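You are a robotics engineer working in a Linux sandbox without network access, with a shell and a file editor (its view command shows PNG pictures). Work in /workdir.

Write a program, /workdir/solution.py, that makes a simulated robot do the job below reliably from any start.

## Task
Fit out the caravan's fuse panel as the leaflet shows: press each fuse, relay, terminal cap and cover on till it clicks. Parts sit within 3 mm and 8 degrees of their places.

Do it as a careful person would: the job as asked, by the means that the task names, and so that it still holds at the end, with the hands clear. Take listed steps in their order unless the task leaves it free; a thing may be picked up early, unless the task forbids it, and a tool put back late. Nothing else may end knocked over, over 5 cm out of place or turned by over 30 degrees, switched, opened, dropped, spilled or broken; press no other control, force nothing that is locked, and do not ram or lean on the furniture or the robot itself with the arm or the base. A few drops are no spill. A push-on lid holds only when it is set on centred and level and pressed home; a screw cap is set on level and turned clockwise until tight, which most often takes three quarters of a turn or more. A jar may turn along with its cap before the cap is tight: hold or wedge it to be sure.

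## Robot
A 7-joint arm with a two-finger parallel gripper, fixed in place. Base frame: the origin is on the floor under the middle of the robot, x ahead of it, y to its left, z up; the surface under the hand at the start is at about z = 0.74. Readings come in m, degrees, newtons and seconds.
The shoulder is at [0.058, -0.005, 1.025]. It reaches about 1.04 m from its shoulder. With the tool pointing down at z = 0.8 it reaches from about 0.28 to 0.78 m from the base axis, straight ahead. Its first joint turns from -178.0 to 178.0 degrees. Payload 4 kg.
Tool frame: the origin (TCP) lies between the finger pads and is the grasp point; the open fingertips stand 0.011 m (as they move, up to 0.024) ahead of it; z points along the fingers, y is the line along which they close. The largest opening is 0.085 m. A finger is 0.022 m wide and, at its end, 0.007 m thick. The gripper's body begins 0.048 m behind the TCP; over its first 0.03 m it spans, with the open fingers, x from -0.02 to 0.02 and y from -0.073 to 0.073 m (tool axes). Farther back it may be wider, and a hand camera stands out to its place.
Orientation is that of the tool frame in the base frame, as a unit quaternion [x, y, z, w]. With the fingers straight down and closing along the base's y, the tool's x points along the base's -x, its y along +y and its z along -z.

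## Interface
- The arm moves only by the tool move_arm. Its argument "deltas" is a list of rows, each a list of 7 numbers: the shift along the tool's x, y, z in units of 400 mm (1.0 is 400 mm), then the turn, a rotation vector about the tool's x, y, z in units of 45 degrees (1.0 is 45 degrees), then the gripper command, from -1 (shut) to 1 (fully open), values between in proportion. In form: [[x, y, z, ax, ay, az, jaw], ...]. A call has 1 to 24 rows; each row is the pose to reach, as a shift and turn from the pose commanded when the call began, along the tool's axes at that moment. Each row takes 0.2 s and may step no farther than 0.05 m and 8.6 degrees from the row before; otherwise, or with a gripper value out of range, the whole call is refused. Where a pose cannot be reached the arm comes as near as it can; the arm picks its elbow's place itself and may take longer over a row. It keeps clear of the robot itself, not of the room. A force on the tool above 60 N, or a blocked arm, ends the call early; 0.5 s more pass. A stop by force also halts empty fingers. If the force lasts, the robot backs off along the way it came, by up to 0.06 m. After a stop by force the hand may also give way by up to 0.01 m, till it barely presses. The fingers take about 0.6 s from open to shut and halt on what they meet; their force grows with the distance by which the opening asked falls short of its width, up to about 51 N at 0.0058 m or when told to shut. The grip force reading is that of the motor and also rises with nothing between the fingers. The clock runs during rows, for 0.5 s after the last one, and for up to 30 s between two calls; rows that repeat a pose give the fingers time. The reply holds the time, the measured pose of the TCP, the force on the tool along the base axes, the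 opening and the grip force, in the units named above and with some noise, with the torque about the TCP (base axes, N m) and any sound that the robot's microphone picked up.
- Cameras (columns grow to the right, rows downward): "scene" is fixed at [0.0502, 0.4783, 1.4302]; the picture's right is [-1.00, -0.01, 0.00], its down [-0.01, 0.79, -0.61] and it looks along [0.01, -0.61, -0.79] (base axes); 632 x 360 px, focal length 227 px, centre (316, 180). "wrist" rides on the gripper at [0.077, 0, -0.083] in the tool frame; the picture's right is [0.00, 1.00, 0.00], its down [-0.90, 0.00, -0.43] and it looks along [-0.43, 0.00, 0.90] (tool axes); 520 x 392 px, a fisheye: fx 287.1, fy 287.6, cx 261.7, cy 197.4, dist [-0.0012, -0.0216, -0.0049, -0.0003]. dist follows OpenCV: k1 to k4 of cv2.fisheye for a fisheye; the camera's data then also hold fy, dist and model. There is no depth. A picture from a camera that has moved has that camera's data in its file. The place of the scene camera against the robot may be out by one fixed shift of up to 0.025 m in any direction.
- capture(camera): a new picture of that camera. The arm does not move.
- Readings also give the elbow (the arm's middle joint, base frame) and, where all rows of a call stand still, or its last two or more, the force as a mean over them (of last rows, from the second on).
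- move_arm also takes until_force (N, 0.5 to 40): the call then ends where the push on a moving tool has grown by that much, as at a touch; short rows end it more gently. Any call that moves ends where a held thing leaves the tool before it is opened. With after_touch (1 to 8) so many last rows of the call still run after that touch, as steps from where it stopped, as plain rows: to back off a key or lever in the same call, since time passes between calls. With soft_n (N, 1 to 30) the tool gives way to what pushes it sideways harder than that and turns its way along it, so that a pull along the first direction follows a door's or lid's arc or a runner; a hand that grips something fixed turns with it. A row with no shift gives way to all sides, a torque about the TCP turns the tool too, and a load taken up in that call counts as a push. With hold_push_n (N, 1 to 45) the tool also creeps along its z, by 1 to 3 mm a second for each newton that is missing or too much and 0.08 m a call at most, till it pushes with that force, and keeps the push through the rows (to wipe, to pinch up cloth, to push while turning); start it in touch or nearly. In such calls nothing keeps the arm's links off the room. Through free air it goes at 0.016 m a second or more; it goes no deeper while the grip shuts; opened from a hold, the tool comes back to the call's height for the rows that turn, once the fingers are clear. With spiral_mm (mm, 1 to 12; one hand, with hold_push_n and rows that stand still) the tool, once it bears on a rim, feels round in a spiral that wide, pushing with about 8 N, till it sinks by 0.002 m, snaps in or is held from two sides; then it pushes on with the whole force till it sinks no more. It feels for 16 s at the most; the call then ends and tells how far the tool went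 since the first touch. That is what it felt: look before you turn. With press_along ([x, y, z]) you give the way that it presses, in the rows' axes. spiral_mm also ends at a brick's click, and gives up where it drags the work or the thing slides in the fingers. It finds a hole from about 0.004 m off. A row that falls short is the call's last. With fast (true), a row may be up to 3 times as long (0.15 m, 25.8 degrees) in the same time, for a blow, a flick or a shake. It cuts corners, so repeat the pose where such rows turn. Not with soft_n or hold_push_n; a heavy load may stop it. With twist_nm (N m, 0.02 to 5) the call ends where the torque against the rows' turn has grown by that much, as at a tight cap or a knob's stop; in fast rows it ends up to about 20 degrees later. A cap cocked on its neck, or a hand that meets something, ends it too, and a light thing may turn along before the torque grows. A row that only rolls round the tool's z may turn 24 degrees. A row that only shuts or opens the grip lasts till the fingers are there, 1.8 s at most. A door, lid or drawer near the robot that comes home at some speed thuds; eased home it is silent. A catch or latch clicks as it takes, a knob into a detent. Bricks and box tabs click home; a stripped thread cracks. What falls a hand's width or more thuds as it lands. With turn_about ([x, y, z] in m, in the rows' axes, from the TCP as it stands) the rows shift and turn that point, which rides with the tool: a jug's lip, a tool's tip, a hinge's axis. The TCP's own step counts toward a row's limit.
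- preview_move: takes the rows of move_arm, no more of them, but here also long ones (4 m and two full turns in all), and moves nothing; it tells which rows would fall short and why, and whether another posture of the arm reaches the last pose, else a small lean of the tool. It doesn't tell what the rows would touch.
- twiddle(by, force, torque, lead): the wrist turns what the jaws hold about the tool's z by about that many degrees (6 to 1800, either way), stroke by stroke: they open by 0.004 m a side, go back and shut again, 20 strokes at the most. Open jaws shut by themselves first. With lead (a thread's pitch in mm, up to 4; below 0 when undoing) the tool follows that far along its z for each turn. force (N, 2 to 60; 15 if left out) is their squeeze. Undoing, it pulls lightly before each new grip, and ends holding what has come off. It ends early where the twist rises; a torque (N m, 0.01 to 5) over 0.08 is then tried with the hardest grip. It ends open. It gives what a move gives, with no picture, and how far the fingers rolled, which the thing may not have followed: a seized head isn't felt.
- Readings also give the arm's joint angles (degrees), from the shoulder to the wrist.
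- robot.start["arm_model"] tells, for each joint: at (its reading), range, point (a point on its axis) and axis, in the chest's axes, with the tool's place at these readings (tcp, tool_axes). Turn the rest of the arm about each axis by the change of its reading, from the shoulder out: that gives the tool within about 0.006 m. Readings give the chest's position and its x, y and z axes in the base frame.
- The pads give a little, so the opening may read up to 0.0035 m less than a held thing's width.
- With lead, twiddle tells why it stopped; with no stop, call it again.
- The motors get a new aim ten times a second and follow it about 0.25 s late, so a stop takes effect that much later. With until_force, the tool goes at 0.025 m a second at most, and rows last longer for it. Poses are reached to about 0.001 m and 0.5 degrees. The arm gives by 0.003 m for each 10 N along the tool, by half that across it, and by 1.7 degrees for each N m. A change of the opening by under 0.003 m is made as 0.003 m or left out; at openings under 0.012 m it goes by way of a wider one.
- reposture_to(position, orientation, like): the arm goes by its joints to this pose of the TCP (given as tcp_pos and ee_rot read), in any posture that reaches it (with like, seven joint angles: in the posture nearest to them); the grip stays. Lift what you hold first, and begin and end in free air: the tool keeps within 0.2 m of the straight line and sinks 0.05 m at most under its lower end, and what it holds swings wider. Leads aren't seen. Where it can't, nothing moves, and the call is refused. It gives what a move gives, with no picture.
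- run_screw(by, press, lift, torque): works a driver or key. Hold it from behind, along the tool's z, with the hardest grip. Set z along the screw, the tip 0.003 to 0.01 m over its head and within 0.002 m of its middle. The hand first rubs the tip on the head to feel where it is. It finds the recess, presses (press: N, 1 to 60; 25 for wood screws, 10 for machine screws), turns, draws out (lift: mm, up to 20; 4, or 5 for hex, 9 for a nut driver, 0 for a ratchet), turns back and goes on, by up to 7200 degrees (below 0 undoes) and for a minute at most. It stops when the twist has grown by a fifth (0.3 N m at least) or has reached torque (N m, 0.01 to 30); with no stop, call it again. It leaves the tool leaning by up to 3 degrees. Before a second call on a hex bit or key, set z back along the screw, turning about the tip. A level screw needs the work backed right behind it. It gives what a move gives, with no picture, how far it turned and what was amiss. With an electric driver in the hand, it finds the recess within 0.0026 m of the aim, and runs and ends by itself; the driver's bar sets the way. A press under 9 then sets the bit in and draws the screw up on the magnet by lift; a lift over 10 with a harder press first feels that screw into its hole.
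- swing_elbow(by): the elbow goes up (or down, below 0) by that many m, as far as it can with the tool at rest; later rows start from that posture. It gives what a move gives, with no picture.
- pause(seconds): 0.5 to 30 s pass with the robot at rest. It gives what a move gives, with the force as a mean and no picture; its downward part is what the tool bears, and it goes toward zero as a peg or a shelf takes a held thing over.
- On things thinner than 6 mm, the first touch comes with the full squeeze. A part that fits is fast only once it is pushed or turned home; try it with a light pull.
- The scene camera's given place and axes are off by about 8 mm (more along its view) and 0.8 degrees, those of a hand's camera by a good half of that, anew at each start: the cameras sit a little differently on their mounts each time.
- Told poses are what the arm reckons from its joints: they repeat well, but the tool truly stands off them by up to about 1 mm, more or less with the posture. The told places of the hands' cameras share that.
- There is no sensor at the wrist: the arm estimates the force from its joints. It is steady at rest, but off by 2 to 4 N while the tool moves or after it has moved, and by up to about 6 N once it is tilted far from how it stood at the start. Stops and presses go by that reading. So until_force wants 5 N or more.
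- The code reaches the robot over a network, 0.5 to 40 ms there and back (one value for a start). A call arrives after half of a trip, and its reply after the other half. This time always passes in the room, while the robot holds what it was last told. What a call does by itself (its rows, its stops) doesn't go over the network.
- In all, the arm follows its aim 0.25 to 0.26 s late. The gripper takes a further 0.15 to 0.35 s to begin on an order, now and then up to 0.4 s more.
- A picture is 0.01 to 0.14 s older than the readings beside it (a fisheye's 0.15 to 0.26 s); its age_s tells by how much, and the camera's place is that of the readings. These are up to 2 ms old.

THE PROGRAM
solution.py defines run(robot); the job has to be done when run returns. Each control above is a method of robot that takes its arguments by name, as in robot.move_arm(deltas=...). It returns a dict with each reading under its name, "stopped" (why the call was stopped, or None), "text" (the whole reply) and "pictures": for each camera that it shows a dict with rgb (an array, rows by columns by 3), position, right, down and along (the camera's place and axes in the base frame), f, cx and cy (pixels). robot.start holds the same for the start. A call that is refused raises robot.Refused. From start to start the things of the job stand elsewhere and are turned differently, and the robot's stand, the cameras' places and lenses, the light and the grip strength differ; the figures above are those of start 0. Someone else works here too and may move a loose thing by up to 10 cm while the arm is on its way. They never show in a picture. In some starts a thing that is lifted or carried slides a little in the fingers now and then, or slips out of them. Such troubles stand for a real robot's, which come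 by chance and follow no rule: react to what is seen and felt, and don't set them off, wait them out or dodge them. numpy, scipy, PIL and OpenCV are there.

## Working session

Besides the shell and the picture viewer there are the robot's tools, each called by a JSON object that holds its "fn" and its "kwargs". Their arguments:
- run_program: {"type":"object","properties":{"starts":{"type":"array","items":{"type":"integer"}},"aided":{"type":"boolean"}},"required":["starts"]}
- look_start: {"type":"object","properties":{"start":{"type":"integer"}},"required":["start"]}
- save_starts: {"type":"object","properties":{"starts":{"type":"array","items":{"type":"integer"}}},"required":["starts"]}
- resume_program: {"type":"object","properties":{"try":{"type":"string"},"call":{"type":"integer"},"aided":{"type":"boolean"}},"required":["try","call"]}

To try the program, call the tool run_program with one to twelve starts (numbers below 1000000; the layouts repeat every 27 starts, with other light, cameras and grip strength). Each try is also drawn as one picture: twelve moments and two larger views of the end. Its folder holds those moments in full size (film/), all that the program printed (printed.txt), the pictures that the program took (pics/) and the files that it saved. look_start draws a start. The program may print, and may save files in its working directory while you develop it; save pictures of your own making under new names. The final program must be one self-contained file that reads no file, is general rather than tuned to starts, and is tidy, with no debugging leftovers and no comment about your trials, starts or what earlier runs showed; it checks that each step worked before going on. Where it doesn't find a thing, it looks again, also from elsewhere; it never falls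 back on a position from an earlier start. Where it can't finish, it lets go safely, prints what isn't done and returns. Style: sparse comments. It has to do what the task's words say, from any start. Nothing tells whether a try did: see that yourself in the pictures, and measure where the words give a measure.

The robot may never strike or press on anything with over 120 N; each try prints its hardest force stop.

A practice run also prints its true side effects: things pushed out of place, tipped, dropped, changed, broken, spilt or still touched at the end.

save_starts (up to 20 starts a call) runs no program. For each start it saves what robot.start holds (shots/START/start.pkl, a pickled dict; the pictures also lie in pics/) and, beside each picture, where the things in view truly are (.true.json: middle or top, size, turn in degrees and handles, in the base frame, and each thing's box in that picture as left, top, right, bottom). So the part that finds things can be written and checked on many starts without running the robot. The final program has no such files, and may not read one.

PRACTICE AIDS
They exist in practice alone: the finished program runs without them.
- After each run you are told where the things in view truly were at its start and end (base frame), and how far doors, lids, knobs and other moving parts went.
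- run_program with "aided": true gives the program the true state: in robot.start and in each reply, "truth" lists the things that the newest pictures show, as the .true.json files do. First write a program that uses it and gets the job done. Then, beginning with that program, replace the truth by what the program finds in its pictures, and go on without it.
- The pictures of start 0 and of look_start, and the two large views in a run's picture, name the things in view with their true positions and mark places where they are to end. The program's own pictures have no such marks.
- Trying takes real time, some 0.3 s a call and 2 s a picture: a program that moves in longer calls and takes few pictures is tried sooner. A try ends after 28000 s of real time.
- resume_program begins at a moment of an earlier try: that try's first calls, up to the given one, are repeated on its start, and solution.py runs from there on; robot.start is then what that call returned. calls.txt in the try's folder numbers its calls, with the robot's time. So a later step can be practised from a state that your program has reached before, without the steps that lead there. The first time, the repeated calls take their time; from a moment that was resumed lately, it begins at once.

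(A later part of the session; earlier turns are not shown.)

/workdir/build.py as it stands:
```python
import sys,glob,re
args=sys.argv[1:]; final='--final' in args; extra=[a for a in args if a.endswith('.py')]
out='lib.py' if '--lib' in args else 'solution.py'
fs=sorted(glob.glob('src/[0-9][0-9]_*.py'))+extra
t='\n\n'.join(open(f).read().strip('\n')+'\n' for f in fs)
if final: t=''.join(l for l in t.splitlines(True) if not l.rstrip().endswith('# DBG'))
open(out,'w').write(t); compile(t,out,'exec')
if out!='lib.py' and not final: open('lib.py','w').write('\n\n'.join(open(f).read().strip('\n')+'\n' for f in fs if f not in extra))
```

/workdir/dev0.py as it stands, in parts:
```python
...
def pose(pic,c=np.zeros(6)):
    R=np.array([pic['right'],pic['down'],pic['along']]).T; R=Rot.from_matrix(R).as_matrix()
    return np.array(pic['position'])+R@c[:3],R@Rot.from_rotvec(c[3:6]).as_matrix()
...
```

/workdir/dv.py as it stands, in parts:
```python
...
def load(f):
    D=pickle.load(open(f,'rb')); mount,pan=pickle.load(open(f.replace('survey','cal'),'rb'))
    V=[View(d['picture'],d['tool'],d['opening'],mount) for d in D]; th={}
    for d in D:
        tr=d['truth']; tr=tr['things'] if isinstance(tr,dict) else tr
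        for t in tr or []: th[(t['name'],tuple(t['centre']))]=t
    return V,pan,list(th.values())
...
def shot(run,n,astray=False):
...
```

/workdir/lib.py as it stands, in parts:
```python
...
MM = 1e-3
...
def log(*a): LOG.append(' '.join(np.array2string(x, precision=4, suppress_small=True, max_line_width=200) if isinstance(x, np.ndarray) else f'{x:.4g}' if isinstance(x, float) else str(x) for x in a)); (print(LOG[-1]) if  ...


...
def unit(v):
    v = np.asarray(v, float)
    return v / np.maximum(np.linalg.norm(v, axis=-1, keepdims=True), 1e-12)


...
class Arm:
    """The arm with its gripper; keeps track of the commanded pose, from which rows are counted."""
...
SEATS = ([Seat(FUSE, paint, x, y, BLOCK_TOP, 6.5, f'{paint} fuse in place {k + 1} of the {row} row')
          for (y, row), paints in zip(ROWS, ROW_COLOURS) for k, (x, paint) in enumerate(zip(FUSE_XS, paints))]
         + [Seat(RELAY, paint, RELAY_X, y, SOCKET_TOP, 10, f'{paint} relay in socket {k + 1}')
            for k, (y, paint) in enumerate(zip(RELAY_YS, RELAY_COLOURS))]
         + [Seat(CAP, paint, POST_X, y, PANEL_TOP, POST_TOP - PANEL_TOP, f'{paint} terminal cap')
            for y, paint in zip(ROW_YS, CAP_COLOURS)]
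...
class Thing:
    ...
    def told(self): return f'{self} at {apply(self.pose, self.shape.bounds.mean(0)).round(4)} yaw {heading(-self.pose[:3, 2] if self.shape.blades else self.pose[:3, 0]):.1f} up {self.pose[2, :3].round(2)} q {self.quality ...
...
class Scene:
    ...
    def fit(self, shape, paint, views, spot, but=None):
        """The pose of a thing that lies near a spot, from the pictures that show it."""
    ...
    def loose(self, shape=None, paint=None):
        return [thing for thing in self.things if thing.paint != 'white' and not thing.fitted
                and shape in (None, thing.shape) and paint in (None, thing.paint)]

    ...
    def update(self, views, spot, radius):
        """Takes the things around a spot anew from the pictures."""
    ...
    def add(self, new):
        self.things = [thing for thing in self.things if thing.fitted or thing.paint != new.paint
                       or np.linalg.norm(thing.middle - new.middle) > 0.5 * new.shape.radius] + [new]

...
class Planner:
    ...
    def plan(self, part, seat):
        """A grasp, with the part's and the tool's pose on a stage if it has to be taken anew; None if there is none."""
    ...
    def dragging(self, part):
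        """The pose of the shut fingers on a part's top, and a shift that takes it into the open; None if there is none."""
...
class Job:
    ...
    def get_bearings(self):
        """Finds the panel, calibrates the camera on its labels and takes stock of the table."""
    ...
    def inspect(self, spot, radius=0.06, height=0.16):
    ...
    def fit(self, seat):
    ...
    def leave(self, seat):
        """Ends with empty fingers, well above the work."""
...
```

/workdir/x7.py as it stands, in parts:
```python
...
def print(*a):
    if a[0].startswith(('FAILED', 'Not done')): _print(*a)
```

```bash
cd /workdir && cat > e29.py <<'EOF'
from dv import *
import lib
class R: start=pickle.load(open(sorted(glob.glob('shots/*/start.pkl'))[0],'rb'))
lg=lib.log; lib.log=lambda *a:None
arm=Arm(R)
for run,n,k,spot,astray in [('027_start39',163,12,(0.384,-0.085),0),('027_start39',165,12,(0.384,-0.085),0),('027_start16',87,4,(0.542,-0.428),0),('027_start16',89,4,(0.542,-0.428),0),('027_start0',151,15,(0.639,-0.016),1),('027_start14',153,16,(0.547,0.134),1)]:
    VS=[shot(run,n+j,bool(astray)) for j in (0,1)]; S=VS[0][1]; V=[v for v,_ in VS]; spot=np.array([*spot,0.74]); seat=SEATS[k]
    S.update(V,spot,0.07); print(run,n)
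    for t in S.loose(paint=seat.paint):
        if np.linalg.norm((t.middle-spot)[:2])<0.05:
            P=Planner(arm,S); t0=time.time(); p=P.plan(t,seat); t1=time.time(); d=P.dragging(t)
            print('  ',t.told(),'| plan',p is not None,round(t1-t0,1),'| drag',d and (d[0][:3,3].round(3),(d[1]@S.panel[:3,:3]).round(3)),round(time.time()-t1,1))
EOF
python3 e29.py; grep -n -E "DROP|picture|TROUBLE" runs/027_start16/log.txt | sed -n 28,44p | cut -c1-100
```

```text
027_start39 163
   black relay at [ 0.3835 -0.085   0.7575] yaw 75.6 up [ 0.  0. -1.] q 0.61 n 3796 | plan True 0.2 | drag (array([ 0.384, -0.085,  0.799]), array([0.02, 0.  , 0.  ])) 0.7
027_start39 165
   black relay at [ 0.3838 -0.0846  0.7575] yaw 73.6 up [ 0.  0. -1.] q 0.64 n 1255 | plan True 0.2 | drag (array([ 0.384, -0.085,  0.799]), array([0.02, 0.  , 0.  ])) 0.7
027_start16 87
   yellow fuse at [ 0.5419 -0.4275  0.7426] yaw 51.3 up [1.   0.   0.05] q 0.81 n 1698 | plan True 1.5 | drag (array([ 0.536, -0.434,  0.77 ]), array([0.065, 0.027, 0.   ])) 0.8
027_start16 89
027_start0 151
   clear fuse cover at [ 0.6417 -0.0165  0.7563] yaw 90.5 up [-0.    0.99 -0.15] q 0.90 n 24447 | plan True 16.3 | drag (array([ 0.642, -0.016,  0.798]), array([0.028, 0.028, 0.   ])) 0.8
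027_start14 153
   clear fuse cover at [0.5475 0.1332 0.7836] yaw -90.5 up [-0.  1.  0.] q 0.92 n 39013 | plan False 77.3 | drag (array([0.548, 0.133, 0.823]), array([-0.14,  0.  ,  0.  ])) 0.4
301:   picture 27
305:   picture 28
323:   picture 29
333:  DROP 17.69 [ 0.5453 -0.3404  0.8233] [-0.0952  0.0264  0.0833]
335:  TROUBLE orange fuse in place 2 of the back row deliberate drop
339:   picture 30
341:   picture 31
347:   picture 32
349:   picture 33
355:  TROUBLE orange fuse in place 2 of the back row the fingers have no room beside it
358:   picture 34
360:   picture 35
366:  TROUBLE orange fuse in place 2 of the back row the fingers have no room beside it
369:   picture 36
371:   picture 37
377:  TROUBLE orange fuse in place 2 of the back row the fingers have no room beside it
380:   picture 38
```

```bash
cd /workdir && sed -i "s/^for run,n,k,spot,astray in .*:$/for run,n,k,spot,astray in [('027_start16',30,1,(0.588,-0.371),0),('027_start16',32,1,(0.588,-0.371),0),('027_start16',34,1,(0.588,-0.371),0)]:/" e29.py && python3 e29.py
cat > x8.py <<'EOF'
_plan, _drag, _fit = Planner.plan, Job.drag, Job.fit
def plan(self, part, seat):
    done = self.__dict__.setdefault('dragged', set())
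    if seat not in done and part.bottom < self.scene.table + 2 * MM and self.dragging(part):
        done.add(seat)
        return None
    return _plan(self, part, seat)
def drag(self, part):
    found = self.planner.dragging(part)
    self.planner.dragging = lambda part: (found[0], 0.05 * unit(found[1]))
    _drag(self, part)
    del self.planner.dragging
    self.inspect(self.lost_at)
    near = min(self.scene.loose(part.shape, part.paint), key=lambda t: np.linalg.norm(t.middle - self.lost_at), default=None)
    print('DRAGGED', part, near and (((near.middle - part.middle) @ unit(found[1]) / MM).round(1), (np.linalg.norm(near.middle - part.middle) / MM).round(1), near.pose[2, :3].round(1)))
Planner.plan, Job.drag = plan, drag
SEATS_ALL = list(SEATS)
def run_all(self):
    self.get_bearings()
    for k in (0, 1, 10, 13, 15):
        log('SEAT', SEATS[k].name, 0)
        print(SEATS[k].name, self.fit(SEATS[k]))
    self.leave(SEATS[0])
    return []
Job.run = run_all
EOF
python3 build.py x8.py
```

```text
027_start16 30
   orange fuse at [ 0.5885 -0.3708  0.7676] yaw 158.5 up [1.   0.   0.05] q 0.87 n 2359 | plan True 0.4 | drag (array([ 0.591, -0.372,  0.795]), array([0.015, 0.037, 0.   ])) 0.3
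027_start16 32
   orange fuse at [ 0.5936 -0.3728  0.7676] yaw -20.6 up [1.   0.   0.05] q 0.91 n 1671 | plan True 0.5 | drag (array([ 0.591, -0.372,  0.795]), array([0.015, 0.037, 0.   ])) 0.3
027_start16 34
   orange fuse at [ 0.5935 -0.373   0.7676] yaw -22.2 up [1.   0.   0.05] q 0.88 n 2002 | plan True 0.4 | drag (array([ 0.59 , -0.372,  0.795]), array([0.015, 0.037, 0.   ])) 0.3
```

{"fn": "run_program", "kwargs": {"starts": [0,14,16]}}

```text
start 0: the program ran to its end; ended at 382 s after 298 calls; force stops 0; side effects: none; picture: runs/028_start0/film.png
truly, at the start (base frame, m): red fuse middle [0.688, -0.188, 0.743], turned -164.0 degrees; orange fuse middle [0.693, 0.157, 0.743], turned -31.0 degrees; blue fuse middle [0.599, 0.294, 0.743], turned -170.0 degrees; red fuse middle [0.653, 0.106, 0.743], turned -177.0 degrees; yellow fuse middle [0.745, -0.314, 0.743], turned -52.0 degrees; blue fuse middle [0.557, -0.43, 0.743], turned 55.0 degrees; green fuse middle [0.495, 0.427, 0.743], turned 151.0 degrees; orange fuse middle [0.661, -0.479, 0.743], turned -16.0 degrees; yellow fuse middle [0.427, 0.044, 0.743], turned -107.0 degrees; red fuse middle [0.466, -0.292, 0.743], turned 98.0 degrees; black relay middle [0.581, -0.173, 0.748], turned 75.0 degrees; purple relay middle [0.667, -0.235, 0.748], turned 174.0 degrees; black relay middle [0.632, -0.152, 0.748], turned -103.0 degrees; red terminal cap middle [0.676, -0.128, 0.751], turned 165.0 degrees; black terminal cap middle [0.718, -0.451, 0.751], turned 107.0 degrees; fuse cover middle [0.666, -0.016, 0.752], turned 78.0 degrees
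truly, at the end (base frame, m): red fuse middle [0.688, -0.188, 0.743], turned -164.0 degrees; orange fuse middle [0.58, 0.082, 0.778], turned -90.0 degrees; blue fuse middle [0.599, 0.294, 0.743], turned -170.0 degrees; red fuse middle [0.58, 0.108, 0.779], turned -90.0 degrees; green fuse middle [0.495, 0.427, 0.743], turned 151.0 degrees; yellow fuse middle [0.427, 0.044, 0.743], turned -107.0 degrees; black relay middle [0.581, -0.173, 0.748], turned 75.0 degrees; purple relay middle [0.667, -0.235, 0.748], turned 174.0 degrees; black relay middle [0.594, -0.052, 0.787], turned -90.0 degrees; red terminal cap middle [0.58, -0.108, 0.779], turned -138.0 degrees; fuse cover middle [0.58, 0.056, 0.781], turned 90.0 degrees; fuse cover middle [0.7, 0.387, 0.752], turned 16.0 degrees; fuse panel leaflet middle [0.85, 0.01, 0.873], turned -95.0 degrees; fuse holder middle [0.525, 0.285, 0.746], turned -90.0 degrees; relay holder middle [0.61, -0.28, 0.747], turned -90.0 degrees; fuse holder middle [0.525, -0.285, 0.746], turned -90.0 degrees
DRAGGED red fuse (np.float64(48.5), np.float64(48.5), array([1., 0., 0.]))
red fuse in place 1 of the back row True
DRAGGED orange fuse (np.float64(45.9), np.float64(46.0), array([1., 0., 0.]))
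orange fuse in place 2 of the back row True
DRAGGED black relay (np.float64(39.5), np.float64(39.6), array([1., 0., 0.]))
black relay in socket 1 True
DRAGGED red terminal cap (np.float64(31.7), np.float64(31.8), array([0., 0., 1.]))
red terminal cap True
DRAGGED clear fuse cover (np.float64(48.6), np.float64(48.6), array([0., 0., 1.]))
cover of the back row True
Every part has clicked home.

start 14: the program ran to its end; ended at 380 s after 284 calls; force stops 0; side effects: none; picture: runs/028_start14/film.png
truly, at the start (base frame, m): red fuse middle [0.449, 0.062, 0.743], turned -102.0 degrees; orange fuse middle [0.619, 0.204, 0.743], turned -118.0 degrees; red fuse middle [0.373, 0.421, 0.743], turned -41.0 degrees; yellow fuse middle [0.694, -0.313, 0.743], turned 175.0 degrees; blue fuse middle [0.674, -0.244, 0.743], turned 81.0 degrees; green fuse middle [0.655, 0.155, 0.743], turned 101.0 degrees; orange fuse middle [0.457, -0.188, 0.743], turned 106.0 degrees; yellow fuse middle [0.471, 0.219, 0.743], turned 130.0 degrees; red fuse middle [0.406, -0.354, 0.743], turned -98.0 degrees; black relay middle [0.37, -0.006, 0.748], turned 42.0 degrees; purple relay middle [0.58, -0.398, 0.748], turned 99.0 degrees; black relay middle [0.706, -0.403, 0.748], turned 79.0 degrees; red terminal cap middle [0.785, -0.27, 0.751], turned -19.0 degrees; black terminal cap middle [0.698, -0.066, 0.751], turned -101.0 degrees; fuse cover middle [0.627, 0.467, 0.752], turned 86.0 degrees; fuse cover middle [0.724, 0.397, 0.752], turned 134.0 degrees
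truly, at the end (base frame, m): red fuse middle [0.58, 0.158, 0.778], turned -90.0 degrees; orange fuse middle [0.58, 0.132, 0.779], turned -90.0 degrees; blue fuse middle [0.692, -0.012, 0.743], turned -81.0 degrees; yellow fuse middle [0.694, -0.313, 0.743], turned 175.0 degrees; blue fuse middle [0.674, -0.244, 0.743], turned 81.0 degrees; green fuse middle [0.655, 0.155, 0.743], turned 101.0 degrees; orange fuse middle [0.457, -0.188, 0.743], turned 106.0 degrees; yellow fuse middle [0.471, 0.219, 0.743], turned 130.0 degrees; red fuse middle [0.406, -0.354, 0.743], turned -98.0 degrees; black relay middle [0.594, -0.002, 0.787], turned -90.0 degrees; purple relay middle [0.58, -0.398, 0.748], turned 99.0 degrees; black relay middle [0.706, -0.403, 0.748], turned 79.0 degrees; red terminal cap middle [0.58, -0.058, 0.779], turned 39.0 degrees; black terminal cap middle [0.698, -0.066, 0.751], turned -101.0 degrees; fuse cover middle [0.627, 0.467, 0.752], turned 86.0 degrees; fuse cover middle [0.58, 0.106, 0.781], turned -90.0 degrees
DRAGGED red fuse (np.float64(50.4), np.float64(50.6), array([1., 0., 0.]))
red fuse in place 1 of the back row True
DRAGGED orange fuse (np.float64(42.8), np.float64(42.9), array([1., 0., 0.]))
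orange fuse in place 2 of the back row True
DRAGGED black relay (np.float64(39.7), np.float64(39.7), array([1., 0., 0.]))
black relay in socket 1 True
red terminal cap True
DRAGGED clear fuse cover (np.float64(47.5), np.float64(47.5), array([0., 0., 1.]))
cover of the back row True
Every part has clicked home.

start 16: the program ran to its end; ended at 356 s after 282 calls; force stops 0; side effects: none; picture: runs/028_start16/film.png
truly, at the start (base frame, m): red fuse middle [0.403, -0.316, 0.743], turned -98.0 degrees; orange fuse middle [0.437, -0.271, 0.743], turned -60.0 degrees; blue fuse middle [0.432, -0.146, 0.743], turned 84.0 degrees; red fuse middle [0.693, -0.236, 0.743], turned 147.0 degrees; yellow fuse middle [0.138, -0.623, 0.743], turned -121.0 degrees; blue fuse middle [0.302, -0.445, 0.743], turned 82.0 degrees; green fuse middle [0.623, -0.099, 0.743], turned -63.0 degrees; orange fuse middle [0.273, -0.49, 0.743], turned -44.0 degrees; yellow fuse middle [0.55, -0.27, 0.745], turned 145.0 degrees; red fuse middle [0.178, -0.801, 0.743], turned 117.0 degrees; black relay middle [0.184, -0.497, 0.748], turned -152.0 degrees; purple relay middle [0.425, -0.581, 0.748], turned -4.0 degrees; black relay middle [0.219, -0.773, 0.748], turned -13.0 degrees; red terminal cap middle [0.249, -0.413, 0.751], turned 11.0 degrees; black terminal cap middle [0.168, -0.549, 0.751], turned -22.0 degrees; fuse cover middle [0.588, -0.405, 0.752], turned 60.0 degrees
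truly, at the end (base frame, m): red fuse middle [0.557, -0.334, 0.78], turned -135.0 degrees; orange fuse middle [0.539, -0.352, 0.778], turned -135.0 degrees; blue fuse middle [0.43, -0.086, 0.743], turned 80.0 degrees; red fuse middle [0.693, -0.236, 0.743], turned 147.0 degrees; yellow fuse middle [0.138, -0.623, 0.743], turned -121.0 degrees; blue fuse middle [0.302, -0.445, 0.743], turned 82.0 degrees; orange fuse middle [0.273, -0.49, 0.743], turned -44.0 degrees; yellow fuse middle [0.55, -0.27, 0.745], turned 145.0 degrees; red fuse middle [0.178, -0.801, 0.743], turned 117.0 degrees; black relay middle [0.453, -0.457, 0.787], turned -135.0 degrees; purple relay middle [0.425, -0.581, 0.748], turned -4.0 degrees; black relay middle [0.219, -0.773, 0.748], turned -13.0 degrees; red terminal cap middle [0.404, -0.487, 0.779], turned -1.0 degrees; black terminal cap middle [0.168, -0.549, 0.751], turned -22.0 degrees; fuse cover middle [0.52, -0.371, 0.781], turned 45.0 degrees; fuse cover middle [0.798, -0.197, 0.752], turned -149.0 degrees
DRAGGED red fuse (np.float64(43.3), np.float64(44.0), array([1., 0., 0.]))
red fuse in place 1 of the back row True
DRAGGED orange fuse (np.float64(47.8), np.float64(47.8), array([1., 0., 0.]))
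orange fuse in place 2 of the back row True
DRAGGED black relay (np.float64(39.1), np.float64(39.1), array([1., 0., 0.]))
black relay in socket 1 True
DRAGGED red terminal cap (np.float64(41.8), np.float64(41.9), array([0., 0., 1.]))
red terminal cap True
DRAGGED clear fuse cover (np.float64(48.9), np.float64(48.9), array([0., 0., 1.]))
cover of the back row True
Every part has clicked home.
```

```bash
cd /workdir && python3 build.py && rm -rf src_029 && cp -r src src_029 && tail -5 solution.py && df -h . | tail -1
```

```text
    try:
        left = Job(robot).run()
        print('Not done: ' + '; '.join(seat.name for seat in left) if left else 'Every part has clicked home.')
    except Trouble as trouble:
        print(f'Not done: the panel is not fitted out, since {trouble}.')
/dev/vda        252G   12G   70G  14% /
```

{"fn": "run_program", "kwargs": {"starts": [78,79,80,81,82,83,84,85,86,87,88,89]}}

```text
start 78: the program ran to its end; ended at 936 s after 745 calls; force stops 0; side effects: none; picture: runs/029_start78/film.png
truly, at the start (base frame, m): red fuse middle [0.77, -0.201, 0.743], turned 159.0 degrees; orange fuse middle [0.71, 0.26, 0.743], turned -154.0 degrees; blue fuse middle [0.69, 0.315, 0.743], turned 151.0 degrees; red fuse middle [0.692, 0.433, 0.743], turned 127.0 degrees; yellow fuse middle [0.408, 0.049, 0.743], turned -160.0 degrees; blue fuse middle [0.558, -0.094, 0.743], turned -157.0 degrees; green fuse middle [0.473, 0.484, 0.743], turned 24.0 degrees; orange fuse middle [0.407, -0.003, 0.743], turned 40.0 degrees; yellow fuse middle [0.462, 0.169, 0.743], turned -12.0 degrees; red fuse middle [0.692, 0.146, 0.743], turned -52.0 degrees; black relay middle [0.452, -0.053, 0.748], turned -85.0 degrees; purple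 relay middle [0.579, -0.017, 0.748], turned -87.0 degrees; black relay middle [0.686, -0.05, 0.748], turned 35.0 degrees; red terminal cap middle [0.672, -0.245, 0.751], turned -38.0 degrees; black terminal cap middle [0.342, -0.147, 0.751], turned -153.0 degrees; fuse cover middle [0.395, 0.293, 0.752], turned 103.0 degrees
truly, at the end (base frame, m): red fuse middle [0.52, 0.154, 0.779], turned -90.0 degrees; orange fuse middle [0.58, 0.232, 0.779], turned -90.0 degrees; blue fuse middle [0.58, 0.206, 0.778], turned -90.0 degrees; red fuse middle [0.58, 0.18, 0.778], turned -90.0 degrees; yellow fuse middle [0.52, 0.18, 0.778], turned -90.0 degrees; blue fuse middle [0.52, 0.258, 0.779], turned -90.0 degrees; green fuse middle [0.52, 0.232, 0.778], turned -90.0 degrees; orange fuse middle [0.52, 0.206, 0.779], turned -90.0 degrees; yellow fuse middle [0.58, 0.154, 0.779], turned -90.0 degrees; red fuse middle [0.58, 0.258, 0.779], turned -90.0 degrees; black relay middle [0.505, 0.098, 0.787], turned -90.0 degrees; purple relay middle [0.55, 0.098, 0.787], turned -90.0 degrees; black relay middle [0.594, 0.098, 0.787], turned -90.0 degrees; red terminal cap middle [0.58, 0.042, 0.779], turned -46.0 degrees; black terminal cap middle [0.52, 0.042, 0.779], turned -163.0 degrees; fuse cover middle [0.58, 0.206, 0.781], turned 90.0 degrees
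Every part has clicked home.

start 79: the program ran to its end; ended at 922 s after 721 calls; force stops 0; side effects: none; picture: runs/029_start79/film.png
truly, at the start (base frame, m): red fuse middle [0.651, -0.013, 0.743], turned 56.0 degrees; orange fuse middle [0.464, 0.249, 0.743], turned 69.0 degrees; red fuse middle [0.651, 0.165, 0.743], turned 132.0 degrees; yellow fuse middle [0.676, -0.078, 0.743], turned -29.0 degrees; blue fuse middle [0.57, -0.1, 0.745], turned -15.0 degrees; green fuse middle [0.538, 0.459, 0.743], turned -69.0 degrees; orange fuse middle [0.649, -0.131, 0.743], turned -12.0 degrees; yellow fuse middle [0.404, 0.117, 0.743], turned 109.0 degrees; red fuse middle [0.678, 0.035, 0.743], turned 14.0 degrees; black relay middle [0.376, -0.15, 0.748], turned -168.0 degrees; purple relay middle [0.668, -0.364, 0.748], turned -18.0 degrees; black relay middle [0.736, -0.291, 0.748], turned -43.0 degrees; red terminal cap middle [0.472, -0.326, 0.751], turned 149.0 degrees; black terminal cap middle [0.711, -0.414, 0.751], turned -150.0 degrees; fuse cover middle [0.594, 0.336, 0.752], turned -74.0 degrees; fuse cover middle [0.701, 0.339, 0.752], turned -90.0 degrees
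truly, at the end (base frame, m): red fuse middle [0.52, 0.054, 0.778], turned -90.0 degrees; orange fuse middle [0.58, 0.132, 0.779], turned -90.0 degrees; blue fuse middle [0.58, 0.106, 0.779], turned -90.0 degrees; red fuse middle [0.58, 0.158, 0.778], turned -90.0 degrees; yellow fuse middle [0.58, 0.054, 0.778], turned -90.0 degrees; blue fuse middle [0.52, 0.158, 0.778], turned -90.0 degrees; green fuse middle [0.52, 0.132, 0.778], turned -90.0 degrees; orange fuse middle [0.52, 0.106, 0.779], turned -90.0 degrees; yellow fuse middle [0.52, 0.08, 0.778], turned -90.0 degrees; red fuse middle [0.58, 0.08, 0.779], turned -90.0 degrees; black relay middle [0.594, -0.002, 0.787], turned -90.0 degrees; purple relay middle [0.55, -0.001, 0.787], turned -90.0 degrees; black relay middle [0.506, -0.002, 0.787], turned -90.0 degrees; red terminal cap middle [0.58, -0.058, 0.779], turned 153.0 degrees; black terminal cap middle [0.52, -0.058, 0.779], turned 164.0 degrees; fuse cover middle [0.58, 0.106, 0.781], turned -90.0 degrees
yellow fuse in place 5 of the back row: the fingers did not close on it squarely
Every part has clicked home.

start 80: the program ran to its end; ended at 931 s after 751 calls; force stops 0; side effects: none; picture: runs/029_start80/film.png
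truly, at the start (base frame, m): red fuse middle [0.201, -0.528, 0.743], turned 67.0 degrees; orange fuse middle [0.563, -0.482, 0.743], turned -58.0 degrees; red fuse middle [0.595, -0.293, 0.743], turned 6.0 degrees; yellow fuse middle [0.358, -0.662, 0.743], turned -66.0 degrees; blue fuse middle [0.297, -0.729, 0.743], turned -130.0 degrees; green fuse middle [0.303, -0.33, 0.743], turned 129.0 degrees; orange fuse middle [0.246, -0.358, 0.743], turned 62.0 degrees; red fuse middle [0.125, -0.455, 0.743], turned -35.0 degrees; black relay middle [0.103, -0.748, 0.748], turned -3.0 degrees; purple relay middle [0.257, -0.503, 0.748], turned 151.0 degrees; black relay middle [0.476, -0.585, 0.748], turned -141.0 degrees; red terminal cap middle [-0.004, -0.717, 0.751], turned 150.0 degrees; black terminal cap middle [0.405, -0.742, 0.751], turned 73.0 degrees; fuse cover middle [0.55, -0.117, 0.752], turned -166.0 degrees; fuse cover middle [0.739, -0.277, 0.752], turned 112.0 degrees; fuse holder middle [0.205, -0.608, 0.746], turned -135.0 degrees
truly, at the end (base frame, m): red fuse middle [0.467, -0.424, 0.779], turned -135.0 degrees; orange fuse middle [0.503, -0.387, 0.779], turned -135.0 degrees; blue fuse middle [0.485, -0.406, 0.779], turned -135.0 degrees; red fuse middle [0.522, -0.369, 0.778], turned -135.0 degrees; yellow fuse middle [0.448, -0.443, 0.779], turned -135.0 degrees; blue fuse middle [0.479, -0.326, 0.778], turned -135.0 degrees; green fuse middle [0.461, -0.345, 0.779], turned -135.0 degrees; orange fuse middle [0.443, -0.364, 0.78], turned -135.0 degrees; yellow fuse middle [0.424, -0.382, 0.778], turned -135.0 degrees; red fuse middle [0.406, -0.4, 0.778], turned -135.0 degrees; black relay middle [0.356, -0.43, 0.787], turned -135.0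 degrees; purple relay middle [0.387, -0.461, 0.787], turned -135.0 degrees; black relay middle [0.419, -0.492, 0.787], turned -135.0 degrees; red terminal cap middle [0.369, -0.522, 0.779], turned 178.0 degrees; black terminal cap middle [0.327, -0.479, 0.779], turned -28.0 degrees; fuse cover middle [0.443, -0.364, 0.781], turned 45.0 degrees
orange fuse in place 3 of the front row: the part slipped out of the fingers
cover of the back row: the part slipped out of the fingers
Every part has clicked home.

start 81: the program ran to its end; ended at 939 s after 761 calls; force stops 0; side effects: none; picture: runs/029_start81/film.png
truly, at the start (base frame, m): red fuse middle [0.688, -0.188, 0.743], turned -164.0 degrees; orange fuse middle [0.693, 0.157, 0.743], turned -31.0 degrees; blue fuse middle [0.599, 0.294, 0.743], turned -170.0 degrees; red fuse middle [0.653, 0.106, 0.743], turned -177.0 degrees; yellow fuse middle [0.745, -0.314, 0.743], turned -52.0 degrees; blue fuse middle [0.557, -0.43, 0.743], turned 55.0 degrees; green fuse middle [0.495, 0.427, 0.743], turned 151.0 degrees; orange fuse middle [0.661, -0.479, 0.743], turned -16.0 degrees; yellow fuse middle [0.427, 0.044, 0.743], turned -107.0 degrees; red fuse middle [0.466, -0.292, 0.743], turned 98.0 degrees; black relay middle [0.581, -0.173, 0.748], turned 75.0 degrees; purple relay middle [0.667, -0.235, 0.748], turned 174.0 degrees; black relay middle [0.632, -0.152, 0.748], turned -103.0 degrees; red terminal cap middle [0.676, -0.128, 0.751], turned 165.0 degrees; black terminal cap middle [0.718, -0.451, 0.751], turned 107.0 degrees; fuse cover middle [0.666, -0.016, 0.752], turned 78.0 degrees
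truly, at the end (base frame, m): red fuse middle [0.58, 0.031, 0.779], turned -90.0 degrees; orange fuse middle [0.58, 0.082, 0.778], turned -90.0 degrees; blue fuse middle [0.58, 0.056, 0.779], turned -90.0 degrees; red fuse middle [0.58, 0.108, 0.779], turned -90.0 degrees; yellow fuse middle [0.52, 0.03, 0.778], turned -90.0 degrees; blue fuse middle [0.52, 0.108, 0.779], turned -90.0 degrees; green fuse middle [0.52, 0.082, 0.779], turned -90.0 degrees; orange fuse middle [0.52, 0.056, 0.779], turned -90.0 degrees; yellow fuse middle [0.58, 0.004, 0.78], turned -90.0 degrees; red fuse middle [0.52, 0.004, 0.778], turned -90.0 degrees; black relay middle [0.506, -0.052, 0.787], turned -90.0 degrees; purple relay middle [0.55, -0.052, 0.787], turned 90.0 degrees; black relay middle [0.594, -0.051, 0.787], turned -90.0 degrees; red terminal cap middle [0.58, -0.108, 0.779], turned 142.0 degrees; black terminal cap middle [0.52, -0.108, 0.779], turned 76.0 degrees; fuse cover middle [0.58, 0.056, 0.781], turned 90.0 degrees
orange fuse in place 2 of the back row: the part slipped out of the fingers
purple relay in socket 2: the part slipped out of the fingers
Every part has clicked home.

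start 82: the program ran to its end; ended at 978 s after 768 calls; force stops 0; side effects: none; picture: runs/029_start82/film.png
truly, at the start (base frame, m): red fuse middle [0.287, -0.338, 0.743], turned 101.0 degrees; orange fuse middle [0.622, -0.431, 0.743], turned -43.0 degrees; blue fuse middle [0.543, -0.466, 0.743], turned -52.0 degrees; red fuse middle [0.576, -0.148, 0.743], turned 77.0 degrees; yellow fuse middle [0.262, -0.866, 0.743], turned -122.0 degrees; blue fuse middle [0.22, -0.683, 0.743], turned 125.0 degrees; green fuse middle [0.475, -0.207, 0.743], turned -109.0 degrees; orange fuse middle [0.512, -0.54, 0.743], turned 64.0 degrees; yellow fuse middle [0.752, -0.167, 0.743], turned 67.0 degrees; red fuse middle [0.357, -0.552, 0.743], turned -128.0 degrees; black relay middle [0.366, -0.776, 0.748], turned 102.0 degrees; purple relay middle [0.252, -0.447, 0.748], turned 114.0 degrees; black relay middle [0.442, -0.572, 0.748], turned -2.0 degrees; red terminal cap middle [0.196, -0.722, 0.751], turned -65.0 degrees; black terminal cap middle [0.2, -0.389, 0.751], turned -44.0 degrees; fuse cover middle [0.776, -0.275, 0.752], turned 48.0 degrees
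truly, at the end (base frame, m): red fuse middle [0.441, -0.365, 0.779], turned -135.0 degrees; orange fuse middle [0.539, -0.352, 0.779], turned -135.0 degrees; blue fuse middle [0.52, -0.37, 0.779], turned -135.0 degrees; red fuse middle [0.557, -0.334, 0.778], turned -135.0 degrees; yellow fuse middle [0.459, -0.346, 0.779], turned -135.0 degrees; blue fuse middle [0.515, -0.291, 0.779], turned -135.0 degrees; green fuse middle [0.496, -0.309, 0.78], turned -135.0 degrees; orange fuse middle [0.478, -0.328, 0.779], turned -135.0 degrees; yellow fuse middle [0.483, -0.407, 0.779], turned -135.0 degrees; red fuse middle [0.502, -0.389, 0.779], turned -135.0 degrees; black relay middle [0.392, -0.394, 0.787], turned -135.0 degrees; purple relay middle [0.423, -0.425, 0.787], turned -135.0 degrees; black relay middle [0.454, -0.456, 0.787], turned -135.0 degrees; red terminal cap middle [0.404, -0.487, 0.779], turned -79.0 degrees; black terminal cap middle [0.362, -0.444, 0.779], turned -59.0 degrees; fuse cover middle [0.478, -0.328, 0.781], turned 45.0 degrees
black relay in socket 1: the part slipped out of the fingers
Every part has clicked home.

start 83: the program ran to its end; ended at 1033 s after 854 calls; force stops 0; side effects: none; picture: runs/029_start83/film.png
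truly, at the start (base frame, m): red fuse middle [0.282, -0.379, 0.743], turned 42.0 degrees; orange fuse middle [0.684, -0.294, 0.743], turned -6.0 degrees; blue fuse middle [0.642, -0.08, 0.743], turned 91.0 degrees; yellow fuse middle [0.375, -0.332, 0.743], turned 112.0 degrees; blue fuse middle [0.43, -0.528, 0.743], turned 140.0 degrees; orange fuse middle [0.317, -0.424, 0.743], turned 127.0 degrees; yellow fuse middle [0.601, -0.408, 0.743], turned -47.0 degrees; red fuse middle [0.403, -0.278, 0.743], turned -58.0 degrees; black relay middle [0.224, -0.441, 0.748], turned 12.0 degrees; purple relay middle [0.438, -0.677, 0.748], turned 91.0 degrees; black relay middle [0.345, -0.709, 0.748], turned 82.0 degrees; red terminal cap middle [0.259, -0.65, 0.751], turned -12.0 degrees; black terminal cap middle [0.117, -0.603, 0.751], turned 169.0 degrees; fuse cover middle [0.722, -0.193, 0.752], turned -152.0 degrees; fuse cover middle [0.869, -0.252, 0.752], turned -58.0 degrees; fuse holder middle [0.276, -0.537, 0.746], turned -135.0 degrees
truly, at the end (base frame, m): red fuse middle [0.476, -0.329, 0.779], turned -135.0 degrees; orange fuse middle [0.574, -0.317, 0.778], turned -135.0 degrees; blue fuse middle [0.55, -0.256, 0.778], turned -135.0 degrees; red fuse middle [0.592, -0.298, 0.778], turned -135.0 degrees; yellow fuse middle [0.495, -0.311, 0.778], turned -135.0 degrees; blue fuse middle [0.555, -0.335, 0.778], turned -135.0 degrees; green fuse middle [0.531, -0.274, 0.778], turned -135.0 degrees; orange fuse middle [0.513, -0.293, 0.778], turned -135.0 degrees; yellow fuse middle [0.519, -0.372, 0.779], turned -135.0 degrees; red fuse middle [0.537, -0.354, 0.778], turned -135.0 degrees; black relay middle [0.489, -0.421, 0.787], turned -135.0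 degrees; purple relay middle [0.458, -0.39, 0.787], turned -135.0 degrees; black relay middle [0.427, -0.359, 0.787], turned -135.0 degrees; red terminal cap middle [0.44, -0.451, 0.779], turned 0.0 degrees; black terminal cap middle [0.397, -0.409, 0.779], turned -180.0 degrees; fuse cover middle [0.556, -0.335, 0.781], turned -135.0 degrees
yellow fuse in place 5 of the back row: the fingers did not close on it squarely
green fuse in place 2 of the front row: the part slipped out of the fingers
green fuse in place 2 of the front row: it did not click
green fuse in place 2 of the front row: the part slipped out of the fingers
Every part has clicked home.

start 84: the program ran to its end; ended at 952 s after 748 calls; force stops 0; side effects: none; picture: runs/029_start84/film.png
truly, at the start (base frame, m): red fuse middle [0.671, -0.181, 0.743], turned 101.0 degrees; orange fuse middle [0.542, 0.346, 0.743], turned -114.0 degrees; blue fuse middle [0.4, 0.313, 0.743], turned 71.0 degrees; red fuse middle [0.495, 0.431, 0.743], turned 27.0 degrees; yellow fuse middle [0.363, -0.236, 0.743], turned -139.0 degrees; blue fuse middle [0.591, -0.448, 0.743], turned -146.0 degrees; green fuse middle [0.71, 0.097, 0.743], turned 93.0 degrees; orange fuse middle [0.405, -0.035, 0.743], turned 104.0 degrees; yellow fuse middle [0.39, 0.058, 0.743], turned 40.0 degrees; red fuse middle [0.667, -0.458, 0.743], turned -137.0 degrees; black relay middle [0.668, -0.02, 0.748], turned 86.0 degrees; purple relay middle [0.744, -0.229, 0.748], turned 63.0 degrees; black relay middle [0.614, -0.38, 0.748], turned 27.0 degrees; red terminal cap middle [0.548, -0.401, 0.751], turned 33.0 degrees; black terminal cap middle [0.473, -0.154, 0.751], turned -97.0 degrees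; fuse cover middle [0.607, 0.275, 0.752], turned -81.0 degrees
truly, at the end (base frame, m): red fuse middle [0.58, 0.08, 0.779], turned -90.0 degrees; blue fuse middle [0.58, 0.106, 0.778], turned -90.0 degrees; yellow fuse middle [0.52, 0.08, 0.778], turned -90.0 degrees; blue fuse middle [0.52, 0.158, 0.779], turned -90.0 degrees; green fuse middle [0.52, 0.132, 0.779], turned -90.0 degrees; orange fuse middle [0.52, 0.106, 0.778], turned -90.0 degrees; yellow fuse middle [0.58, 0.054, 0.778], turned -90.0 degrees; red fuse middle [0.52, 0.054, 0.779], turned -90.0 degrees; black relay middle [0.594, -0.002, 0.787], turned -90.0 degrees; purple relay middle [0.55, -0.002, 0.787], turned -90.0 degrees; black relay middle [0.506, -0.002, 0.787], turned -90.0 degrees; red terminal cap middle [0.58, -0.058, 0.779], turned 46.0 degrees; black terminal cap middle [0.52, -0.058, 0.779], turned -104.0 degrees; fuse cover middle [0.58, 0.106, 0.781], turned -90.0 degrees; fuse cover middle [0.52, 0.106, 0.781], turned -90.0 degrees; fuse holder middle [0.428, 0.337, 0.746], turned -85.0 degrees
Every part has clicked home.

start 85: the program ran to its end; ended at 979 s after 793 calls; force stops 0; side effects: none; picture: runs/029_start85/film.png
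truly, at the start (base frame, m): red fuse middle [0.438, -0.096, 0.743], turned -6.0 degrees; orange fuse middle [0.772, 0.167, 0.743], turned -93.0 degrees; blue fuse middle [0.407, 0.265, 0.743], turned -14.0 degrees; red fuse middle [0.437, 0.213, 0.743], turned -94.0 degrees; yellow fuse middle [0.725, -0.263, 0.743], turned 29.0 degrees; blue fuse middle [0.406, 0.024, 0.743], turned 162.0 degrees; green fuse middle [0.414, 0.081, 0.743], turned 26.0 degrees; orange fuse middle [0.356, -0.319, 0.743], turned -38.0 degrees; red fuse middle [0.67, -0.319, 0.743], turned 115.0 degrees; black relay middle [0.567, -0.444, 0.748], turned -103.0 degrees; purple relay middle [0.705, -0.155, 0.748], turned 8.0 degrees; black relay middle [0.435, -0.023, 0.748], turned -12.0 degrees; red terminal cap middle [0.655, -0.168, 0.751], turned -34.0 degrees; black terminal cap middle [0.464, -0.26, 0.751], turned 36.0 degrees; fuse cover middle [0.589, 0.446, 0.752], turned -146.0 degrees; fuse cover middle [0.639, 0.229, 0.752], turned -114.0 degrees
truly, at the end (base frame, m): red fuse middle [0.58, 0.03, 0.778], turned 90.0 degrees; orange fuse middle [0.58, 0.082, 0.779], turned -90.0 degrees; blue fuse middle [0.52, 0.108, 0.778], turned -90.0 degrees; red fuse middle [0.58, 0.108, 0.78], turned -90.0 degrees; yellow fuse middle [0.58, 0.004, 0.779], turned -90.0 degrees; blue fuse middle [0.58, 0.056, 0.779], turned -90.0 degrees; green fuse middle [0.52, 0.082, 0.778], turned -90.0 degrees; orange fuse middle [0.52, 0.056, 0.778], turned -90.0 degrees; yellow fuse middle [0.52, 0.03, 0.779], turned -90.0 degrees; red fuse middle [0.52, 0.004, 0.779], turned -90.0 degrees; black relay middle [0.506, -0.051, 0.787], turned -90.0 degrees; purple relay middle [0.55, -0.052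, 0.787], turned -90.0 degrees; black relay middle [0.594, -0.051, 0.787], turned -90.0 degrees; red terminal cap middle [0.58, -0.108, 0.779], turned -45.0 degrees; black terminal cap middle [0.52, -0.108, 0.779], turned 45.0 degrees; fuse cover middle [0.52, 0.056, 0.781], turned 90.0 degrees
orange fuse in place 2 of the back row: the fingers did not close on it squarely
red fuse in place 4 of the back row: it did not click
Every part has clicked home.

start 86: the program ran to its end; ended at 912 s after 721 calls; force stops 0; side effects: none; picture: runs/029_start86/film.png
truly, at the start (base frame, m): red fuse middle [0.035, -0.611, 0.743], turned -171.0 degrees; blue fuse middle [0.385, -0.309, 0.743], turned 157.0 degrees; red fuse middle [0.461, -0.165, 0.743], turned 83.0 degrees; yellow fuse middle [0.347, -0.268, 0.743], turned -166.0 degrees; blue fuse middle [0.635, -0.398, 0.743], turned -28.0 degrees; orange fuse middle [0.278, -0.373, 0.743], turned 66.0 degrees; yellow fuse middle [0.438, -0.109, 0.743], turned -106.0 degrees; red fuse middle [0.151, -0.657, 0.743], turned 115.0 degrees; black relay middle [0.326, -0.326, 0.748], turned -166.0 degrees; purple relay middle [0.487, -0.547, 0.748], turned -61.0 degrees; black relay middle [0.546, -0.498, 0.748], turned -12.0 degrees; red terminal cap middle [0.236, -0.465, 0.751], turned -44.0 degrees; black terminal cap middle [0.254, -0.292, 0.751], turned 153.0 degrees; fuse cover middle [0.646, -0.286, 0.752], turned 28.0 degrees; fuse cover middle [0.819, -0.409, 0.752], turned 39.0 degrees; fuse holder middle [0.24, -0.573, 0.746], turned -135.0 degrees
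truly, at the end (base frame, m): red fuse middle [0.441, -0.365, 0.778], turned -135.0 degrees; orange fuse middle [0.539, -0.352, 0.778], turned -135.0 degrees; blue fuse middle [0.515, -0.292, 0.779], turned -135.0 degrees; red fuse middle [0.557, -0.334, 0.778], turned -135.0 degrees; yellow fuse middle [0.484, -0.408, 0.779], turned -135.0 degrees; blue fuse middle [0.52, -0.37, 0.778], turned -135.0 degrees; green fuse middle [0.496, -0.31, 0.778], turned -135.0 degrees; orange fuse middle [0.478, -0.328, 0.778], turned -135.0 degrees; yellow fuse middle [0.459, -0.346, 0.779], turned -135.0 degrees; red fuse middle [0.502, -0.389, 0.778], turned -135.0 degrees; black relay middle [0.391, -0.395, 0.787], turned -135.0 degrees; purple relay middle [0.423, -0.426, 0.787], turned -135.0 degrees; black relay middle [0.454, -0.457, 0.787], turned -135.0 degrees; red terminal cap middle [0.404, -0.487, 0.779], turned -41.0 degrees; black terminal cap middle [0.362, -0.444, 0.779], turned 141.0 degrees; fuse cover middle [0.52, -0.371, 0.781], turned 45.0 degrees
Every part has clicked home.

start 87: the program ran to its end; ended at 931 s after 763 calls; force stops 0; side effects: none; picture: runs/029_start87/film.png
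truly, at the start (base frame, m): red fuse middle [0.549, -0.427, 0.743], turned 178.0 degrees; orange fuse middle [0.672, 0.095, 0.743], turned -104.0 degrees; blue fuse middle [0.339, 0.321, 0.743], turned 12.0 degrees; red fuse middle [0.404, 0.1, 0.743], turned 8.0 degrees; yellow fuse middle [0.619, -0.369, 0.743], turned 105.0 degrees; blue fuse middle [0.428, -0.352, 0.743], turned -8.0 degrees; green fuse middle [0.554, 0.157, 0.744], turned 86.0 degrees; orange fuse middle [0.704, -0.166, 0.743], turned 72.0 degrees; yellow fuse middle [0.503, 0.251, 0.743], turned 84.0 degrees; red fuse middle [0.677, -0.208, 0.743], turned 109.0 degrees; black relay middle [0.417, -0.43, 0.748], turned -79.0 degrees; purple relay middle [0.653, 0.026, 0.748], turned 14.0 degrees; black relay middle [0.681, -0.09, 0.748], turned -65.0 degrees; red terminal cap middle [0.407, -0.076, 0.751], turned -157.0 degrees; black terminal cap middle [0.604, -0.181, 0.751], turned 47.0 degrees; fuse cover middle [0.619, 0.287, 0.752], turned -77.0 degrees
truly, at the end (base frame, m): red fuse middle [0.52, 0.004, 0.779], turned -90.0 degrees; blue fuse middle [0.58, 0.056, 0.779], turned -90.0 degrees; yellow fuse middle [0.52, 0.03, 0.779], turned 90.0 degrees; blue fuse middle [0.52, 0.108, 0.778], turned 90.0 degrees; green fuse middle [0.52, 0.082, 0.779], turned -90.0 degrees; orange fuse middle [0.52, 0.056, 0.778], turned -90.0 degrees; yellow fuse middle [0.58, 0.004, 0.779], turned -90.0 degrees; red fuse middle [0.58, 0.03, 0.778], turned -90.0 degrees; black relay middle [0.506, -0.052, 0.787], turned -90.0 degrees; purple relay middle [0.55, -0.052, 0.787], turned -90.0 degrees; black relay middle [0.594, -0.052, 0.787], turned -90.0 degrees; red terminal cap middle [0.58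, -0.108, 0.779], turned -166.0 degrees; black terminal cap middle [0.52, -0.108, 0.779], turned 45.0 degrees; fuse cover middle [0.58, 0.056, 0.781], turned -90.0 degrees; fuse cover middle [0.52, 0.056, 0.781], turned -90.0 degrees; fuse holder middle [0.542, 0.322, 0.746], turned -98.0 degrees
blue fuse in place 1 of the front row: the part slipped out of the fingers
yellow fuse in place 4 of the front row: the part slipped out of the fingers
Every part has clicked home.

start 88: the program ran to its end; ended at 899 s after 709 calls; force stops 0; side effects: none; picture: runs/029_start88/film.png
truly, at the start (base frame, m): red fuse middle [0.44, -0.164, 0.743], turned 133.0 degrees; orange fuse middle [0.555, 0.137, 0.743], turned 95.0 degrees; blue fuse middle [0.679, -0.082, 0.743], turned -119.0 degrees; red fuse middle [0.766, 0.227, 0.743], turned 86.0 degrees; yellow fuse middle [0.708, -0.184, 0.743], turned 108.0 degrees; blue fuse middle [0.489, -0.544, 0.743], turned 58.0 degrees; green fuse middle [0.649, 0.24, 0.743], turned 134.0 degrees; orange fuse middle [0.695, -0.505, 0.743], turned -157.0 degrees; yellow fuse middle [0.438, 0.059, 0.743], turned -163.0 degrees; red fuse middle [0.378, -0.121, 0.743], turned 91.0 degrees; black relay middle [0.566, -0.582, 0.748], turned -108.0 degrees; purple relay middle [0.635, -0.09, 0.748], turned 81.0 degrees; black relay middle [0.629, -0.212, 0.748], turned -88.0 degrees; red terminal cap middle [0.737, -0.353, 0.751], turned -132.0 degrees; black terminal cap middle [0.369, -0.507, 0.751], turned -21.0 degrees; fuse cover middle [0.648, 0.321, 0.752], turned -32.0 degrees
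truly, at the end (base frame, m): red fuse middle [0.58, -0.02, 0.78], turned -90.0 degrees; orange fuse middle [0.58, 0.032, 0.778], turned -90.0 degrees; blue fuse middle [0.58, 0.006, 0.778], turned -90.0 degrees; red fuse middle [0.58, 0.058, 0.779], turned -90.0 degrees; yellow fuse middle [0.52, -0.02, 0.779], turned -90.0 degrees; blue fuse middle [0.52, 0.058, 0.778], turned -90.0 degrees; green fuse middle [0.52, 0.032, 0.778], turned -90.0 degrees; orange fuse middle [0.52, 0.006, 0.778], turned -90.0 degrees; yellow fuse middle [0.58, -0.046, 0.778], turned -90.0 degrees; red fuse middle [0.52, -0.046, 0.778], turned -90.0 degrees; black relay middle [0.506, -0.102, 0.787], turned -90.0 degrees; purple relay middle [0.55, -0.101, 0.787], turned -90.0 degrees; black relay middle [0.594, -0.102, 0.787], turned -90.0 degrees; red terminal cap middle [0.58, -0.158, 0.779], turned 175.0 degrees; black terminal cap middle [0.52, -0.158, 0.779], turned 4.0 degrees; fuse cover middle [0.52, 0.006, 0.781], turned -90.0 degrees
Every part has clicked home.

start 89: the program ran to its end; ended at 953 s after 779 calls; force stops 0; side effects: none; picture: runs/029_start89/film.png
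truly, at the start (base frame, m): red fuse middle [0.179, -0.512, 0.743], turned -24.0 degrees; orange fuse middle [0.637, -0.087, 0.743], turned -135.0 degrees; blue fuse middle [0.331, -0.365, 0.743], turned -103.0 degrees; yellow fuse middle [0.195, -0.69, 0.743], turned -130.0 degrees; blue fuse middle [0.359, -0.31, 0.743], turned -112.0 degrees; green fuse middle [0.679, -0.198, 0.743], turned 82.0 degrees; orange fuse middle [0.272, -0.585, 0.743], turned -176.0 degrees; yellow fuse middle [0.493, -0.2, 0.743], turned 125.0 degrees; red fuse middle [0.374, -0.674, 0.743], turned -91.0 degrees; black relay middle [0.579, -0.467, 0.748], turned -26.0 degrees; purple relay middle [0.359, -0.798, 0.748], turned 29.0 degrees; black relay middle [0.607, -0.419, 0.748], turned 8.0 degrees; red terminal cap middle [0.441, -0.547, 0.751], turned 171.0 degrees; black terminal cap middle [0.236, -0.76, 0.751], turned 149.0 degrees; fuse cover middle [0.567, -0.073, 0.752], turned 43.0 degrees; fuse cover middle [0.843, -0.185, 0.752], turned 180.0 degrees
truly, at the end (base frame, m): red fuse middle [0.477, -0.329, 0.78], turned -135.0 degrees; blue fuse middle [0.55, -0.256, 0.78], turned -135.0 degrees; yellow fuse middle [0.495, -0.311, 0.778], turned -135.0 degrees; blue fuse middle [0.556, -0.335, 0.779], turned -135.0 degrees; green fuse middle [0.532, -0.274, 0.778], turned -135.0 degrees; orange fuse middle [0.514, -0.293, 0.778], turned 45.0 degrees; yellow fuse middle [0.519, -0.372, 0.778], turned -135.0 degrees; red fuse middle [0.537, -0.353, 0.778], turned -135.0 degrees; black relay middle [0.489, -0.421, 0.787], turned -135.0 degrees; purple relay middle [0.458, -0.39, 0.787], turned -135.0 degrees; black relay middle [0.427, -0.359, 0.787], turned -135.0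 degrees; red terminal cap middle [0.44, -0.451, 0.779], turned 148.0 degrees; black terminal cap middle [0.397, -0.409, 0.779], turned 89.0 degrees; fuse cover middle [0.556, -0.335, 0.781], turned 45.0 degrees; fuse cover middle [0.513, -0.293, 0.781], turned 45.0 degrees; fuse holder middle [0.679, -0.134, 0.746], turned -135.0 degrees
orange fuse in place 3 of the front row: the part slipped out of the fingers
Every part has clicked home.
```

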